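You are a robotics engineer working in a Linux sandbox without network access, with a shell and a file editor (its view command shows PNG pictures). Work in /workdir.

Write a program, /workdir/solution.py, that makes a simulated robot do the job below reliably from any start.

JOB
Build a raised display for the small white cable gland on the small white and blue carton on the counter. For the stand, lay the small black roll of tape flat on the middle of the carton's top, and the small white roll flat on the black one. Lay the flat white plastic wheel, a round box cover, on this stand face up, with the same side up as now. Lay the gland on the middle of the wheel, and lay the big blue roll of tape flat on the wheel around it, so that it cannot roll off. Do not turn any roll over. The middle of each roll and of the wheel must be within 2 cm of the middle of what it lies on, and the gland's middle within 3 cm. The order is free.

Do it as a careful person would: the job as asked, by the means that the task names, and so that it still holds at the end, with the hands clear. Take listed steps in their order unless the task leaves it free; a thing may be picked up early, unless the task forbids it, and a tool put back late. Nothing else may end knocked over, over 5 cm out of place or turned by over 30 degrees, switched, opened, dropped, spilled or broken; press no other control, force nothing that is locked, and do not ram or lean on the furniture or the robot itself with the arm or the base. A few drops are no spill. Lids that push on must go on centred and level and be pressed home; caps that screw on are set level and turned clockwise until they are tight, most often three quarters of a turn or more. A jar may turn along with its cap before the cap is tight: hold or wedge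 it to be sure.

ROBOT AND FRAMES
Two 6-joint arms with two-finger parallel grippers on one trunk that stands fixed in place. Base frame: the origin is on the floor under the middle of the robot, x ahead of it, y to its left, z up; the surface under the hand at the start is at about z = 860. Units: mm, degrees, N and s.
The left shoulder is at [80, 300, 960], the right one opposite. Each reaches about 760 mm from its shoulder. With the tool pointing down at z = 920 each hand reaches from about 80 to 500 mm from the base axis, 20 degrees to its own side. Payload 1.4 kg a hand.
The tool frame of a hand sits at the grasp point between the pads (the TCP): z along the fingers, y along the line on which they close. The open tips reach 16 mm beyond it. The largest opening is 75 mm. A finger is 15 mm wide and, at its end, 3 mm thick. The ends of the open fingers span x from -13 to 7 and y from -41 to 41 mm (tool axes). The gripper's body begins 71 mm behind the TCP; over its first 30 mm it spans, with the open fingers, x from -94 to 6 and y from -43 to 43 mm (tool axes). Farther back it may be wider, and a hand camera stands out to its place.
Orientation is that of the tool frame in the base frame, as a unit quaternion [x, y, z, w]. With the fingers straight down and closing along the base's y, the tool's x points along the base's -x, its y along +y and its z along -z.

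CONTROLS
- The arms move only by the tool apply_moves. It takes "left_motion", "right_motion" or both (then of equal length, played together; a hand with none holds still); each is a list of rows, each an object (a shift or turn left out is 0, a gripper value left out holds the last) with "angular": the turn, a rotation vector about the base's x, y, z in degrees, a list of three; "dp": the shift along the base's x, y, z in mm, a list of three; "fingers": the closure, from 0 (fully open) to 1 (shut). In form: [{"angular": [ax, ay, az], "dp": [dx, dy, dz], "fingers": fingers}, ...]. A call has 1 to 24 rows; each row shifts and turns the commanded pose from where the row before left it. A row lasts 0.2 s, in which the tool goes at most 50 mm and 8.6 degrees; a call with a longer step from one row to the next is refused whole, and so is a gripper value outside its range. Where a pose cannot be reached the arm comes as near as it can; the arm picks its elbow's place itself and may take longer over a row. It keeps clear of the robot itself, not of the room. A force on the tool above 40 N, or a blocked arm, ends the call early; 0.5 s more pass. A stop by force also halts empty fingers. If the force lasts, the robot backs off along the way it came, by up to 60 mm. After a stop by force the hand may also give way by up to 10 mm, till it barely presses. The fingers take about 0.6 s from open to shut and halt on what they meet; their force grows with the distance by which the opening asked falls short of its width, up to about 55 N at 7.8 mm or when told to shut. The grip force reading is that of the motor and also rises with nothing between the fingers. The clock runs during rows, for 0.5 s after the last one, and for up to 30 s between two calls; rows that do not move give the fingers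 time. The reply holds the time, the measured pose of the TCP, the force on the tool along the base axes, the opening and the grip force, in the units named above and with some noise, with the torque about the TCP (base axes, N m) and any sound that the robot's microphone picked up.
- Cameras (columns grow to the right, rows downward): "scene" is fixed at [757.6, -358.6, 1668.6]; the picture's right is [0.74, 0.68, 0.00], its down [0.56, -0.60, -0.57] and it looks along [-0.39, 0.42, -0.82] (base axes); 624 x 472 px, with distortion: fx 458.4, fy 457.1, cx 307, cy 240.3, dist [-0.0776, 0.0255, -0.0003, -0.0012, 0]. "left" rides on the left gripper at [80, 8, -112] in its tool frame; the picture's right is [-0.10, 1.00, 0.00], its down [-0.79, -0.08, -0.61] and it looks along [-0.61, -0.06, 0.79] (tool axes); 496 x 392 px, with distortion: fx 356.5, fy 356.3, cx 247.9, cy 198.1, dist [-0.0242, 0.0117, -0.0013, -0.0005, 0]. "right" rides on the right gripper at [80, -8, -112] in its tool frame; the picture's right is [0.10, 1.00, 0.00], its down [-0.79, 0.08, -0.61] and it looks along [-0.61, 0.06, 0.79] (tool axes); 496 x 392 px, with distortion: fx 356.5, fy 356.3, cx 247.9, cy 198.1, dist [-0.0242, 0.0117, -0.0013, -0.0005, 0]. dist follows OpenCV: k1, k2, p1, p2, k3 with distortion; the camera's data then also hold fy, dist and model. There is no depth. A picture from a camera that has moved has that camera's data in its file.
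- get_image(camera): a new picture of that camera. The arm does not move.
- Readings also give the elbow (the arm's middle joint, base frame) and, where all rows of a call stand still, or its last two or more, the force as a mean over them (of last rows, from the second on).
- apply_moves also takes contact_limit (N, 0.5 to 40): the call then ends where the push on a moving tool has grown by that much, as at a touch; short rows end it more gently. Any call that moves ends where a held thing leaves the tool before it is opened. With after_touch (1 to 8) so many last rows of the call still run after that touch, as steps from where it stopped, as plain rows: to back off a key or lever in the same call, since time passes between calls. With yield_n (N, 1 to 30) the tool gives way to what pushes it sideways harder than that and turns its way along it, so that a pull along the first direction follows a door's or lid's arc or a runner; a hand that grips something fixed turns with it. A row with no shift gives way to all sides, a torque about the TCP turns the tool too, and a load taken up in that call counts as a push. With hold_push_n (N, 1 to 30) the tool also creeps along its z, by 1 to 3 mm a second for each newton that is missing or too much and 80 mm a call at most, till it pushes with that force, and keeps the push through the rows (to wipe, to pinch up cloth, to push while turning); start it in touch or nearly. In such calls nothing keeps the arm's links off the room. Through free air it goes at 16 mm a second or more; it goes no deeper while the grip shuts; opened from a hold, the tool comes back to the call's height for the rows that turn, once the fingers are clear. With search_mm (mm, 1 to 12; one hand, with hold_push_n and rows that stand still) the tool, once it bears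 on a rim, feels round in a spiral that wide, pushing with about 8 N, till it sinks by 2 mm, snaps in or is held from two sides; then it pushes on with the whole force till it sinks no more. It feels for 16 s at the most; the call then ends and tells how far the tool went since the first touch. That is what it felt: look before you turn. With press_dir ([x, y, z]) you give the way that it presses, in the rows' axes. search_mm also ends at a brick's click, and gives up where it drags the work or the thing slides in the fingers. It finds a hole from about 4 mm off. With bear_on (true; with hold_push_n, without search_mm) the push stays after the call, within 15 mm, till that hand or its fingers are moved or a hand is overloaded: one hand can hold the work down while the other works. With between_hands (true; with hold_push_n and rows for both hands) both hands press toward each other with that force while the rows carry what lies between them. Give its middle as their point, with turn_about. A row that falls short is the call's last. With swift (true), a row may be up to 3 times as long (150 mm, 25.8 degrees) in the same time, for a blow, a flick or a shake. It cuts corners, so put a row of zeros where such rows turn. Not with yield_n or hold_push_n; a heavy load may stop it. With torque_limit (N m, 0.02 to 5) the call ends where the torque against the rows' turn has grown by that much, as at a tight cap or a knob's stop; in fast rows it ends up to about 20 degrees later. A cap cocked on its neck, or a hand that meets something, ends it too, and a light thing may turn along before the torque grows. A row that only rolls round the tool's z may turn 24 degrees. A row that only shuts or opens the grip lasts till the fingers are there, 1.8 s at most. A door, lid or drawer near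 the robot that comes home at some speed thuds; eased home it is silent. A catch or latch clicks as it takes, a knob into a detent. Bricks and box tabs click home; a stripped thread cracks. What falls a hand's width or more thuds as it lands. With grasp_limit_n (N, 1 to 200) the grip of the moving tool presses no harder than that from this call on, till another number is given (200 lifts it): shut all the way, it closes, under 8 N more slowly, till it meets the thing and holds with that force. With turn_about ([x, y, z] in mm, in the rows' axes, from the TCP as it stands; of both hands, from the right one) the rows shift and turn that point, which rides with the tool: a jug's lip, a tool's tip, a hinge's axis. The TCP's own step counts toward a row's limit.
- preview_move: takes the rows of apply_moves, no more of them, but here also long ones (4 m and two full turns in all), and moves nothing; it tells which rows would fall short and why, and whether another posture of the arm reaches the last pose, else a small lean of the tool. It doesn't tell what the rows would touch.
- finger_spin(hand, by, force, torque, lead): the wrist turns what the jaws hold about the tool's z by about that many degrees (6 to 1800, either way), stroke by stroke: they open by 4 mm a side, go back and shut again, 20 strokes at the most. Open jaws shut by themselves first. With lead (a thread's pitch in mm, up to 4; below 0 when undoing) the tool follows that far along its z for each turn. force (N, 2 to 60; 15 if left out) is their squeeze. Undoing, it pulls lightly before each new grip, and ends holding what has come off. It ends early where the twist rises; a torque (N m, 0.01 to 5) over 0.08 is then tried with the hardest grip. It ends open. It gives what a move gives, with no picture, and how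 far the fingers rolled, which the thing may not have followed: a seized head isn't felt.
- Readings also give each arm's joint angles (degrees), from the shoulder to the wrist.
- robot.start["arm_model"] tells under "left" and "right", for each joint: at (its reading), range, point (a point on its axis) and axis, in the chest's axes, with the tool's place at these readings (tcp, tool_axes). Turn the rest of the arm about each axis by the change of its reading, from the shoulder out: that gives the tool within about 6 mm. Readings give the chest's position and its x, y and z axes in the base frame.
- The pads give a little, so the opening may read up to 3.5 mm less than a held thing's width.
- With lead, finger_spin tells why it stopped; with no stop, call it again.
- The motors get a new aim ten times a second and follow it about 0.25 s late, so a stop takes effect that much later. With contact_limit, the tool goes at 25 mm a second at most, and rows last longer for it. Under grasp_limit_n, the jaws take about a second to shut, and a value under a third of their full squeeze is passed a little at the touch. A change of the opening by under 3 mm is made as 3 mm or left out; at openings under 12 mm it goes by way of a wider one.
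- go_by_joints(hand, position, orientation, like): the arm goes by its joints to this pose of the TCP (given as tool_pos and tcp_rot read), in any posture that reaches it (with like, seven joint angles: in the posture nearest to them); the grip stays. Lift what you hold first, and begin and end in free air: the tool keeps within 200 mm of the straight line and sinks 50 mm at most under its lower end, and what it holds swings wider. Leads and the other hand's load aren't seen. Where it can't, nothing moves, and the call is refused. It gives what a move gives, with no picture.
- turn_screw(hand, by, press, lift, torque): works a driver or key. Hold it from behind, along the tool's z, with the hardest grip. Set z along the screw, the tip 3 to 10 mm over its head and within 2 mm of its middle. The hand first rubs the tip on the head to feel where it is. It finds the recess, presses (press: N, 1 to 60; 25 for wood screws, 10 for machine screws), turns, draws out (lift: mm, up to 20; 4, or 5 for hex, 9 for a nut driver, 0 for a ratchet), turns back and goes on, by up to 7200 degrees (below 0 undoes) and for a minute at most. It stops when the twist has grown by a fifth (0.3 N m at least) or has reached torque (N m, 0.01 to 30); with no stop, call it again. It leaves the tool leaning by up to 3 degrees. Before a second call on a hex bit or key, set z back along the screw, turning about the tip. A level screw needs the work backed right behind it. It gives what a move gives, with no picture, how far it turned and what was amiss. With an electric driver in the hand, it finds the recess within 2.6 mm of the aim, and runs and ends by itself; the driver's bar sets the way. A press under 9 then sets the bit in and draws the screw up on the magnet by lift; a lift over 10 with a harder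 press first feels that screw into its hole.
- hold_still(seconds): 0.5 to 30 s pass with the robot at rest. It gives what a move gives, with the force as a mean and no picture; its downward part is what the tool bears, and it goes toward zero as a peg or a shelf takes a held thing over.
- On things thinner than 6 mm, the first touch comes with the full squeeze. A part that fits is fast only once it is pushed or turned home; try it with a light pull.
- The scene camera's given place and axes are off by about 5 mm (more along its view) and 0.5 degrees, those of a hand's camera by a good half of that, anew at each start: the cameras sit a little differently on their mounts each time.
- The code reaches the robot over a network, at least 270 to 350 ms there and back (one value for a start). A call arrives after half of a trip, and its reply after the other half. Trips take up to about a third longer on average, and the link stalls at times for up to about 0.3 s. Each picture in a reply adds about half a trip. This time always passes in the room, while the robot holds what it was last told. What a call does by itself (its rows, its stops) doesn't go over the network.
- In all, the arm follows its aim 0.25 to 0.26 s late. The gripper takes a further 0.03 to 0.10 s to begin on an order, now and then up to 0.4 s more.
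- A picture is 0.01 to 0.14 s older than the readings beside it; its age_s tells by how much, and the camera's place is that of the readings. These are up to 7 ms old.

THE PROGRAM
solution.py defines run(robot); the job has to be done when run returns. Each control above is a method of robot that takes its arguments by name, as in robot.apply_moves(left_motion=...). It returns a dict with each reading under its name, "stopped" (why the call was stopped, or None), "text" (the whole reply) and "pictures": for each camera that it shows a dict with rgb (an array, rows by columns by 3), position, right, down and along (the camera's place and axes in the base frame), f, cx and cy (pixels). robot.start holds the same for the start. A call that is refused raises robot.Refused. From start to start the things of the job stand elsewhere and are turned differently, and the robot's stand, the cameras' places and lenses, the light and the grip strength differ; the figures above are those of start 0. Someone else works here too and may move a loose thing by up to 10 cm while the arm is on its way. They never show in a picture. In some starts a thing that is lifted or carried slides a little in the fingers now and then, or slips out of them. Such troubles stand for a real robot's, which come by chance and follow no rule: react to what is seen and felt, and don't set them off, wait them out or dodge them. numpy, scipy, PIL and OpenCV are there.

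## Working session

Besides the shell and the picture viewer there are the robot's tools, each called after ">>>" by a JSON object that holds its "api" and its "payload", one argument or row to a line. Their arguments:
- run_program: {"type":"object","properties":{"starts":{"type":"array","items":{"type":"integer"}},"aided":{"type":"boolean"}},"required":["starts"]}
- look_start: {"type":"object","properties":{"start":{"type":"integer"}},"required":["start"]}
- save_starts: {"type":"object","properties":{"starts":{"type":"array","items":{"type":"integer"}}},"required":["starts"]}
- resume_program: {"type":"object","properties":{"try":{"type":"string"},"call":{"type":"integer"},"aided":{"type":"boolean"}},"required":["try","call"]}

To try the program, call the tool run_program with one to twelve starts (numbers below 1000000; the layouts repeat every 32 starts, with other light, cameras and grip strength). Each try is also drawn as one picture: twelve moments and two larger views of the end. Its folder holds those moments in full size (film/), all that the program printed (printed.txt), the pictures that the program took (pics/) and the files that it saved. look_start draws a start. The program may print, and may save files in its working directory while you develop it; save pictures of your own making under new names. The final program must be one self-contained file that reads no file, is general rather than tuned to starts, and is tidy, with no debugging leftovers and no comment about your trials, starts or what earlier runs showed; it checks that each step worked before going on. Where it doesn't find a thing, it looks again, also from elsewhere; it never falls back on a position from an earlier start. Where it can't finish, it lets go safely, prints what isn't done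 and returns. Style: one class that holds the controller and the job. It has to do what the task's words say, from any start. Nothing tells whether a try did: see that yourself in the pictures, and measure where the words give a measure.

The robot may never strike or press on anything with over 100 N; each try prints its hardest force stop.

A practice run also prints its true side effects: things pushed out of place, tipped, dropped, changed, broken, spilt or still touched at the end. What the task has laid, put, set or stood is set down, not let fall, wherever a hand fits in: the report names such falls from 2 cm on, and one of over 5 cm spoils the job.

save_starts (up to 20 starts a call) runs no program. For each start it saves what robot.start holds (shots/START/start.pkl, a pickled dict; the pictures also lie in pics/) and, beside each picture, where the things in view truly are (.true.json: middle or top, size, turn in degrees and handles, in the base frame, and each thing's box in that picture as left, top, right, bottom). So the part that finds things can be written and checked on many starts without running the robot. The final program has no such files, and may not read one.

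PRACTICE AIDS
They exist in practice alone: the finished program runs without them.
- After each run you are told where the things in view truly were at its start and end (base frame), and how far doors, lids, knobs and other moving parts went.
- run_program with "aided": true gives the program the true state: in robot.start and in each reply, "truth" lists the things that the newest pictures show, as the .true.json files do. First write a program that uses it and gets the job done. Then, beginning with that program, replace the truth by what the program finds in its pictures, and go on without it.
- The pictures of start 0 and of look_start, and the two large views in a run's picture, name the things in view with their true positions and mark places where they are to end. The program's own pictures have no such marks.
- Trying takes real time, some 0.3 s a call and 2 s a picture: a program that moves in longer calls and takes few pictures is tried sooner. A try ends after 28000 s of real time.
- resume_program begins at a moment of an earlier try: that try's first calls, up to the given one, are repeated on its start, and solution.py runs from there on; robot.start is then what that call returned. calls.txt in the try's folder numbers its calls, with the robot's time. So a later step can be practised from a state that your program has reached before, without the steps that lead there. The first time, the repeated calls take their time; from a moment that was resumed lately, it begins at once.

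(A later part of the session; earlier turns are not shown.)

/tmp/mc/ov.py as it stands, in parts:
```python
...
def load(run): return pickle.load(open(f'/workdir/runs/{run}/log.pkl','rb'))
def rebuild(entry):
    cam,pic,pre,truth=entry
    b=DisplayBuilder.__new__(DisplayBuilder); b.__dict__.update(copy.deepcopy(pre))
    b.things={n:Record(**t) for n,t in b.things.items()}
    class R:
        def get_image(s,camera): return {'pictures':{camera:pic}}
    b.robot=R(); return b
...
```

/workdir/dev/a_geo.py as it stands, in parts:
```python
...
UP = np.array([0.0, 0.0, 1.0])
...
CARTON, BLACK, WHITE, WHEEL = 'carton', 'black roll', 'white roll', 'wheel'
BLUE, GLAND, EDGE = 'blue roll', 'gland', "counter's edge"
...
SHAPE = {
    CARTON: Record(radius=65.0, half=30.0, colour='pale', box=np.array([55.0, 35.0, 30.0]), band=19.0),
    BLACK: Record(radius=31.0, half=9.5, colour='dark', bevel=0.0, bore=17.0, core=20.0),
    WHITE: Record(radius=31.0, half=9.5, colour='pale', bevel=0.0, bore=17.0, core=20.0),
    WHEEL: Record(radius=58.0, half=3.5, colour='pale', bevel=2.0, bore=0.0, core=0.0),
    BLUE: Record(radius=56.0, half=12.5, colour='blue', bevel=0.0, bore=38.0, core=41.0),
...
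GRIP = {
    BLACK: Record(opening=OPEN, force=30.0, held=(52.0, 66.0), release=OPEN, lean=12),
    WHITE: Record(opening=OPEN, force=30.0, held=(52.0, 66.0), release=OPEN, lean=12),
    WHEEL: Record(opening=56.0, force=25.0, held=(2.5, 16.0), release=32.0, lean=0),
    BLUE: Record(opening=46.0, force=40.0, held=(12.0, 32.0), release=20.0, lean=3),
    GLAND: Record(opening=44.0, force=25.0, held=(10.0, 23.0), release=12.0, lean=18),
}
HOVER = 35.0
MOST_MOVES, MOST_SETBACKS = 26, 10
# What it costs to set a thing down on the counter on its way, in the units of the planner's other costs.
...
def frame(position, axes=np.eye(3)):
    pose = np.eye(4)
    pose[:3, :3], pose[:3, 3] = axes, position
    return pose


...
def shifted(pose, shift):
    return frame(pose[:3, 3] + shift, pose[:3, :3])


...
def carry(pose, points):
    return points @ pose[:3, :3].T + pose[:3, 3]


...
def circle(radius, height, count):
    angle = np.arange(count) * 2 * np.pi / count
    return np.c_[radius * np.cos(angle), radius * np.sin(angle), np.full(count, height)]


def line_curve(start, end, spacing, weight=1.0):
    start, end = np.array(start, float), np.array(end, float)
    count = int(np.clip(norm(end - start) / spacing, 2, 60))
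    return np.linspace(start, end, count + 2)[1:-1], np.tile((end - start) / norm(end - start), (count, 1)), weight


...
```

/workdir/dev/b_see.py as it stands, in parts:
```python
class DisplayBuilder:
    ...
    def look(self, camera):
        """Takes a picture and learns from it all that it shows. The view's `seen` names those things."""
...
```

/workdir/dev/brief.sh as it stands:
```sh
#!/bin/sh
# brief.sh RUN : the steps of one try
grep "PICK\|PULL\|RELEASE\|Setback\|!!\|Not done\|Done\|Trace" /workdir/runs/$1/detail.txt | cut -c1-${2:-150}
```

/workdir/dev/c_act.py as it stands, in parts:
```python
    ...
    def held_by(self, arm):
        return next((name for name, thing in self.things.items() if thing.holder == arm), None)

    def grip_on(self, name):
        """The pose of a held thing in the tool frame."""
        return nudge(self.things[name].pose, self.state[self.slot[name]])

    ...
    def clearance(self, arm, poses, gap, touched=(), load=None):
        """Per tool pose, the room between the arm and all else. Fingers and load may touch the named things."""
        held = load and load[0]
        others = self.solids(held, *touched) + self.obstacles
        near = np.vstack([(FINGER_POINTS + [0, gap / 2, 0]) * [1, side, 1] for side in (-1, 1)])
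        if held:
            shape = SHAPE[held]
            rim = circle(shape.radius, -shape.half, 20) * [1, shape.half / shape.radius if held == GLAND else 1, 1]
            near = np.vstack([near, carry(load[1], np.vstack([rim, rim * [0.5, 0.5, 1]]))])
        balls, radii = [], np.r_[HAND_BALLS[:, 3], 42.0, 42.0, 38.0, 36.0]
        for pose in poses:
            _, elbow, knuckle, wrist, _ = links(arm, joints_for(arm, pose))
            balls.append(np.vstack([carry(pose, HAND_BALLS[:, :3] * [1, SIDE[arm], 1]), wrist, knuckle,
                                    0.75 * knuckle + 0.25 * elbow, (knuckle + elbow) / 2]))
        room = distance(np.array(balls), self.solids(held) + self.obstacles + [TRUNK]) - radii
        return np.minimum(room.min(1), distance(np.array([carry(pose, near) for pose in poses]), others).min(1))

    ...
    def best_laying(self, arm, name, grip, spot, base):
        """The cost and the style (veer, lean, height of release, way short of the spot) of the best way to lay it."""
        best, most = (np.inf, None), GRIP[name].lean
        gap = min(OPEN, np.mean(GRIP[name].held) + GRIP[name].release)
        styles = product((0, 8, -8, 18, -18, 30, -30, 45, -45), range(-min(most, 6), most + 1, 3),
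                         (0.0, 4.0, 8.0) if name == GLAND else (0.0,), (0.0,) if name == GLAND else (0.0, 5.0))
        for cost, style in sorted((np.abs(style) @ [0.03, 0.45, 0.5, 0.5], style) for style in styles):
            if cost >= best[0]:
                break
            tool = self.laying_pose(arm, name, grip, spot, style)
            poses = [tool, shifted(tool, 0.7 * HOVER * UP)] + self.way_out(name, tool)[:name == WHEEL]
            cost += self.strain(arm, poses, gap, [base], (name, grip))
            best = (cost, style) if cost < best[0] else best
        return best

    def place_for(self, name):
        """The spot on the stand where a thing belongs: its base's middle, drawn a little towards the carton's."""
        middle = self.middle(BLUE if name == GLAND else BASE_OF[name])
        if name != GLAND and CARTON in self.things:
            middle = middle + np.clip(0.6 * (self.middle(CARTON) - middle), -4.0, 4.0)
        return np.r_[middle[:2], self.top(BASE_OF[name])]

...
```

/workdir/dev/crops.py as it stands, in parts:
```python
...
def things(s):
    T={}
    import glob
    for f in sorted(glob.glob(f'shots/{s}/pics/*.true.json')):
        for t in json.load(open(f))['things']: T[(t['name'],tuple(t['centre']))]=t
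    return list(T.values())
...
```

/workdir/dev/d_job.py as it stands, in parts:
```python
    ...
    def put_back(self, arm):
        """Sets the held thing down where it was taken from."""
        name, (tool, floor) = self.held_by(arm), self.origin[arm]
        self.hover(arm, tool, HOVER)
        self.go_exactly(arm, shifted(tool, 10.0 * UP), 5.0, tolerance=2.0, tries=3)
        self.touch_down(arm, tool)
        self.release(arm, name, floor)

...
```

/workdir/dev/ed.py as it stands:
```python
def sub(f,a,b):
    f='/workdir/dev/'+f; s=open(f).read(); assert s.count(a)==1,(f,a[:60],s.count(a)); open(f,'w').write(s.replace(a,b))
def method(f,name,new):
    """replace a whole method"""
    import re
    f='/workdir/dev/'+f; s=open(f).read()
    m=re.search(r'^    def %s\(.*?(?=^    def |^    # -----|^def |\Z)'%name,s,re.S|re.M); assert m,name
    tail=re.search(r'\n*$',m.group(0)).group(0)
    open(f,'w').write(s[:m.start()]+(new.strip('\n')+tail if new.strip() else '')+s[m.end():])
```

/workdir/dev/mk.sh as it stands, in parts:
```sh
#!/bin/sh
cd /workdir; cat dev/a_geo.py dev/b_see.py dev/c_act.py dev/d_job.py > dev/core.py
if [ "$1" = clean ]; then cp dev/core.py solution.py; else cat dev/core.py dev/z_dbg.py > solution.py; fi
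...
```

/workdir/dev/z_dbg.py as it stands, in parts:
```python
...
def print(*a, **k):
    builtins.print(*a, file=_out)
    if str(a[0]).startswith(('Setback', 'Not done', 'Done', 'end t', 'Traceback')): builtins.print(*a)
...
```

```bash
cd /workdir; python dev/nudges.py '020*'; dev/brief.sh 020_start51; awk '/PICK.*blue/{c++} c>=2 && c<=4' runs/020_start51/detail.txt | grep -v "^  #.* s ed" | cut -c1-170 | head -60; echo; grep -B7 -A6 Setback runs/020_start32/detail.txt | cut -c1-170
```

```text
PICK c28 t77 black roll right at [566.9  16.1 869.4] h32 p39
RELEASE c56 black roll at [694.9 -89.2 929.6] h18 p38
PICK c63 t139 white roll left at [544.4 211.  869.6] h-10 p45
RELEASE c91 white roll at [445.2  -1.3 869.4] h-38 p45
PICK c99 t200 white roll right at [445.6  -1.7 869.6] h38 p35
RELEASE c139 white roll at [695.8 -88.7 949.4] h19 p34
PULL c147 ('right', 0, 72) inset 79 edge [393.1   0.  860. ] 0.08450204974143774
PICK c172 t322 blue roll right at [ 696.3 -204.3  872.3] h9 p45
RELEASE c226 blue roll at [ 611.2 -270.4  873.2] h3 p45
PICK c234 t416 wheel left at [ 412.9 -168.5  863.4] h-60 p15
RELEASE c267 wheel at [692.4 -89.3 962. ] h-32 p0
PICK c276 t494 blue roll right at [ 612.  -271.1  872.7] h3 p37
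Setback: the blue roll can't be set down the way it is held.
RELEASE c303 blue roll at [ 615.3 -273.8  878.6] h3 p36
PICK c310 t558 blue roll right at [ 617.1 -272.5  872.6] h3 p37
    !! 319 ['stopped in row 5 (right hand): the held thing left the tool; the commanded pose is now the measured one']
Setback: the blue roll slipped out of the fingers.
PICK c324 t594 blue roll right at [ 646.7 -314.6  872.5] h-1 p37
Setback: the blue roll can't be set down the way it is held.
RELEASE c354 blue roll at [ 658.2 -313.2  882.6] h-1 p36
PICK c361 t662 blue roll right at [ 654.7 -310.4  872.6] h-1 p37
RELEASE c395 blue roll at [692.4 -89.4 979.4] h36 p34
PICK c402 t731 gland left at [614.7 148.7 869.6] h-1 p45
RELEASE c430 gland at [446.1  -1.9 869.7] h-38 p45
PICK c438 t805 gland right at [446.1  -2.9 869.9] h-38 p35
RELEASE c472 gland at [694.2 -88.4 977. ] h18 p34
Done. Off the middle: black roll 5 mm, white roll 1 mm, wheel 5 mm, blue roll 3 mm, gland 3 mm.
PICK c276 t494 blue roll right at [ 612.  -271.1  872.7] h3 p37
     settle z916 [ 1.7  1.7 10.3] n1 [ 0.7  1.6  1.6  0.2 -0.3 -0.3] lead[-2.  -2.7 -9.2]
  #53 c279 r bu+.83/.7(4,-1,1) wh+.72/.2(4,-2,1) 0.2s
     settle z904 [-0.   1.3  0.2] n6 [ 0.1  0.   0.6 -0.2  0.3 -0.2] lead[ 1.3 -3.  -0.4]
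     settle z881 [ 2.7 -0.5  8. ] n2 [ 0.5  0.1  0.9 -0.1 -0.4 -0.1] lead[-2.3 -2.5 -9.4]
     gap 19.3 grip [ 7.1 45.4  3.1]
     settle z1018 [-0.9  0.5 -1.1] n0 [-0.9  0.5 -1.1 -0.6  0.8  0.3] lead[ 0.8 -0.6  1.1]
  #55 c294 r bu+.91/.5(4,-2,0) wh+.76/.3(4,-2,1) 0.3s
     load 18.5 [-0.4 -0.4  1.1 -0.3 -3.   0.4] sd [0.6 0.4 0.8 1.8 0.2 1.4]
Setback: the blue roll can't be set down the way it is held.
     settle z916 [-3.1  4.7  0.7] n1 [ 0.3  2.5  1.3 -0.1 -0.1  0.1] lead[ 1.8 -5.4 -1.8]
     settle z891 [ 0.2 -1.9 -0.1] n0 [ 0.2 -1.9 -0.1  0.   0.  -0.1] lead[ 1.6 -3.4 -1.7]
     touch n6 [ 2.3 -0.6  5.5  0.  -1.  -0. ] lead[ -3.6  -1.4 -15.4]
RELEASE c303 blue roll at [ 615.3 -273.8  878.6] h3 p36
  #56 c307 r bu+.84/.8(3,-1,1) wh-.51/.2 0.2s
   obst [([836, 50], [152, 62, 62]), ([609, -441], [38, 73, 38])]
PICK c310 t558 blue roll right at [ 617.1 -272.5  872.6] h3 p37
     settle z916 [2.2 1.7 9.2] n1 [ 0.6  1.4 -0.6  0.2  0.1 -0.2] lead[-2.3 -2.6 -6.3]
  #58 c313 r bu+.83/.7(4,-2,1) 0.2s
     settle z904 [0.9 0.6 3.7] n1 [-0.1  0.5 -0.1 -0.3  0.1  0.1] lead[-2.8 -3.6 -8.9]
     settle z881 [0.2 0.4 0.5] n0 [ 0.2  0.4  0.5  0.  -0.3  0.2] lead[-3.  -4.1 -9.4]
     gap 19.0 grip [ 6.4 45.4  3.1]
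    !! 319 ['stopped in row 5 (right hand): the held thing left the tool; the commanded pose is now the measured one']
Setback: the blue roll slipped out of the fingers.
   obst [([836, 50], [152, 62, 62]), ([609, -441], [38, 74, 38])]
  #60 c323 r bu+.79/1.0(5,-2,1) bk+.71/.2(5,-2,1) ca+.79/.6(4,-2,-0) wh+.82/.5(3,-2,1) 0.4s
PICK c324 t594 blue roll right at [ 646.7 -314.6  872.5] h-1 p37
     settle z916 [ 0.3 -0.6  8.8] n2 [ 0.1 -0.4 -1.3 -0.1  0.1  0. ] lead[-0.7  1.2 -7.9]
  #61 c329 r bu+.88/.8(5,-2,1) ca+.87/.2(4,-2,-0) wh+.80/.3(3,-2,1) 0.3s
     settle z904 [1.5 0.6 3.8] n1 [-1.1  0.3 -0.9 -0.1  0.2  0.1] lead[-0.8  0.6 -9.9]
     settle z881 [1.7 0.5 1.6] n1 [ 0.4  0.8 -0.9  0.2 -0.  -0.1] lead[ -2.5  -0.5 -10.3]
     gap 20.7 grip [  5.8 -44.6   2.3]
     settle z1016 [-3.1 -1.2 -1.1] n3 [ 2.6  0.2 -9.2 -0.2  0.2  0.2] lead[ 1.9  1.8 14.5]
  #63 c341 r bu+.84/.7(4,-2,1) wh+.83/.2(3,-2,1) 0.3s
     load 18.5 [ -0.8  -1.   10.6   2.  -12.   -2.5] sd [0.5 0.4 0.7 1.6 0.2 1.5]
Setback: the blue roll can't be set down the way it is held.
     settle z916 [-1.9  2.2  5.2] n1 [-1.5  0.7 -0.9 -0.   0.3  0.1] lead[ 3.  -2.4 -2.6]
     settle z891 [2.  0.6 4.9] n3 [ 3.1  0.2  4.7 -0.1 -1.1 -0. ] lead[ -9.6  -3.8 -22.3]
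     touch n7 [ 2.7  0.2 13.4  0.1 -1.1 -0.1] lead[-19.6  -4.4 -42. ]
RELEASE c354 blue roll at [ 658.2 -313.2  882.6] h-1 p36
  #64 c358 r bu+.85/.8(5,-2,1) ca+.85/.3(4,-2,-0) wh+.73/.3(4,-2,1) 0.4s
   obst [([836, 50], [152, 62, 62]), ([609, -441], [38, 74, 38])]

  #43 c212 l bu+.74/.5(-3,6,0) bk+.83/.2(-2,6,0) ca+.91/.5(-3,7,-0) wh+.88/.6(-2,7,1) 0.4s
  #44 c215 s ed+.99/1.0 bu+.86/1.0(-3,6,0) ca+.80/.4(-3,7,-0) wh+.78/1.0(-2,7,1) gl+.76/1.0(-3,8,0) 0.2s
   obst [([832, 107], [59, 142, 59]), ([603, -388], [34, 74, 34])]
PICK c215 t390 blue roll right at [656.5 -64.5 872.2] h22 p45
     settle z916 [-1.9 -0.3  6.9] n1 [ 0.5  1.   1.   0.  -0.3 -0. ] lead[ 0.9 -1.  -6.1]
  #45 c219 r bu-.00/.8 bk+.89/.5(-2,6,0) ca+.90/.3(-3,7,-0) wt+.74/.3(-2,7,0) 0.5s
  #46 c220 s ed+.99/.8 bu-.00/.6 ca+.80/.4(-3,7,-0) wh+.78/1.0(-3,7,1) gl+.75/1.0(-3,8,0) 0.3s
Setback: the blue roll wasn't seen under the hand.
  #47 c224 s ed+.99/1.0 bu+.87/1.0(-3,6,1) ca+.80/.4(-3,7,-0) wh+.79/1.0(-3,7,1) gl+.76/1.0(-3,8,0) 0.4s
   obst [([832, 107], [59, 142, 59]), ([604, -388], [34, 74, 34])]
  #48 c226 r bu+.88/.9(-3,6,1) bk+.83/.3(-2,6,0) ca+.85/.4(-3,7,-0) wh+.81/.4(-3,7,1) 0.4s
PICK c227 t428 blue roll right at [ 604.5 -126.6  872.5] h18 p45
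     settle z917 [0.7 0.5 1.7] n0 [ 0.7  0.5  1.7 -0.2 -0.   0.1] lead[-0.6 -0.4 -1.6]
  #49 c230 r bu+.89/.7(-3,6,1) bk+.74/.3(-2,6,0) ca+.83/.3(-3,7,-0) wt+.85/.5(-2,7,0) 0.4s
```

```bash
cd /workdir/dev; python - <<'E'
from ed import *
sub('a_geo.py','''def line_curve(start''','''def underside(name):
    """Points round the lower rim of a thing, in its own frame."""
    shape = SHAPE[name]
    return circle(shape.radius, -shape.half, 20) * [1, shape.half / shape.radius if name == GLAND else 1, 1]


def line_curve(start''')
sub('c_act.py','''            shape = SHAPE[held]
            rim = circle(shape.radius, -shape.half, 20) * [1, shape.half / shape.radius if held == GLAND else 1, 1]
            near = np.vstack([near, carry(load[1], np.vstack([rim, rim * [0.5, 0.5, 1]]))])
''','''            near = np.vstack([near, *(carry(load[1], underside(held) * [part, part, 1]) for part in (1.0, 0.5))])
''')
sub('c_act.py','''        best, most = (np.inf, None), GRIP[name].lean
''','''        best, most = (np.inf, None), GRIP[name].lean + (SLID_LEAN if self.things[name].holder else 0)
''')
sub('a_geo.py','''HOVER = 35.0
''','''# How much more a thing may lean once it is in the hand, where it may have slid.
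SLID_LEAN = 9
HOVER = 35.0
''')
sub('d_job.py','''        name, (tool, floor) = self.held_by(arm), self.origin[arm]
''','''        name, (tool, floor) = self.held_by(arm), self.origin[arm]
        lowest = carry(tool @ self.grip_on(name), underside(name))[:, 2].min()
        tool = shifted(tool, max(floor - lowest - 1.0, 0.0) * UP)
''')
E
./mk.sh; python - <<'E'
from ov import *
L=load('020_start51')
for i in (56,64):
    for j in (i-1,):
        b=rebuild(L[j]); b.look(L[j][0]); print(j,b.held_by('right'),b.best_laying('right',BLUE,b.grip_on(BLUE),b.place_for(BLUE),WHEEL))
E
```

```text
1520 solution.py
55 blue roll (np.float64(5.654085301303406), (0, 9, 0.0, 0.0))
63 blue roll (inf, None)
```

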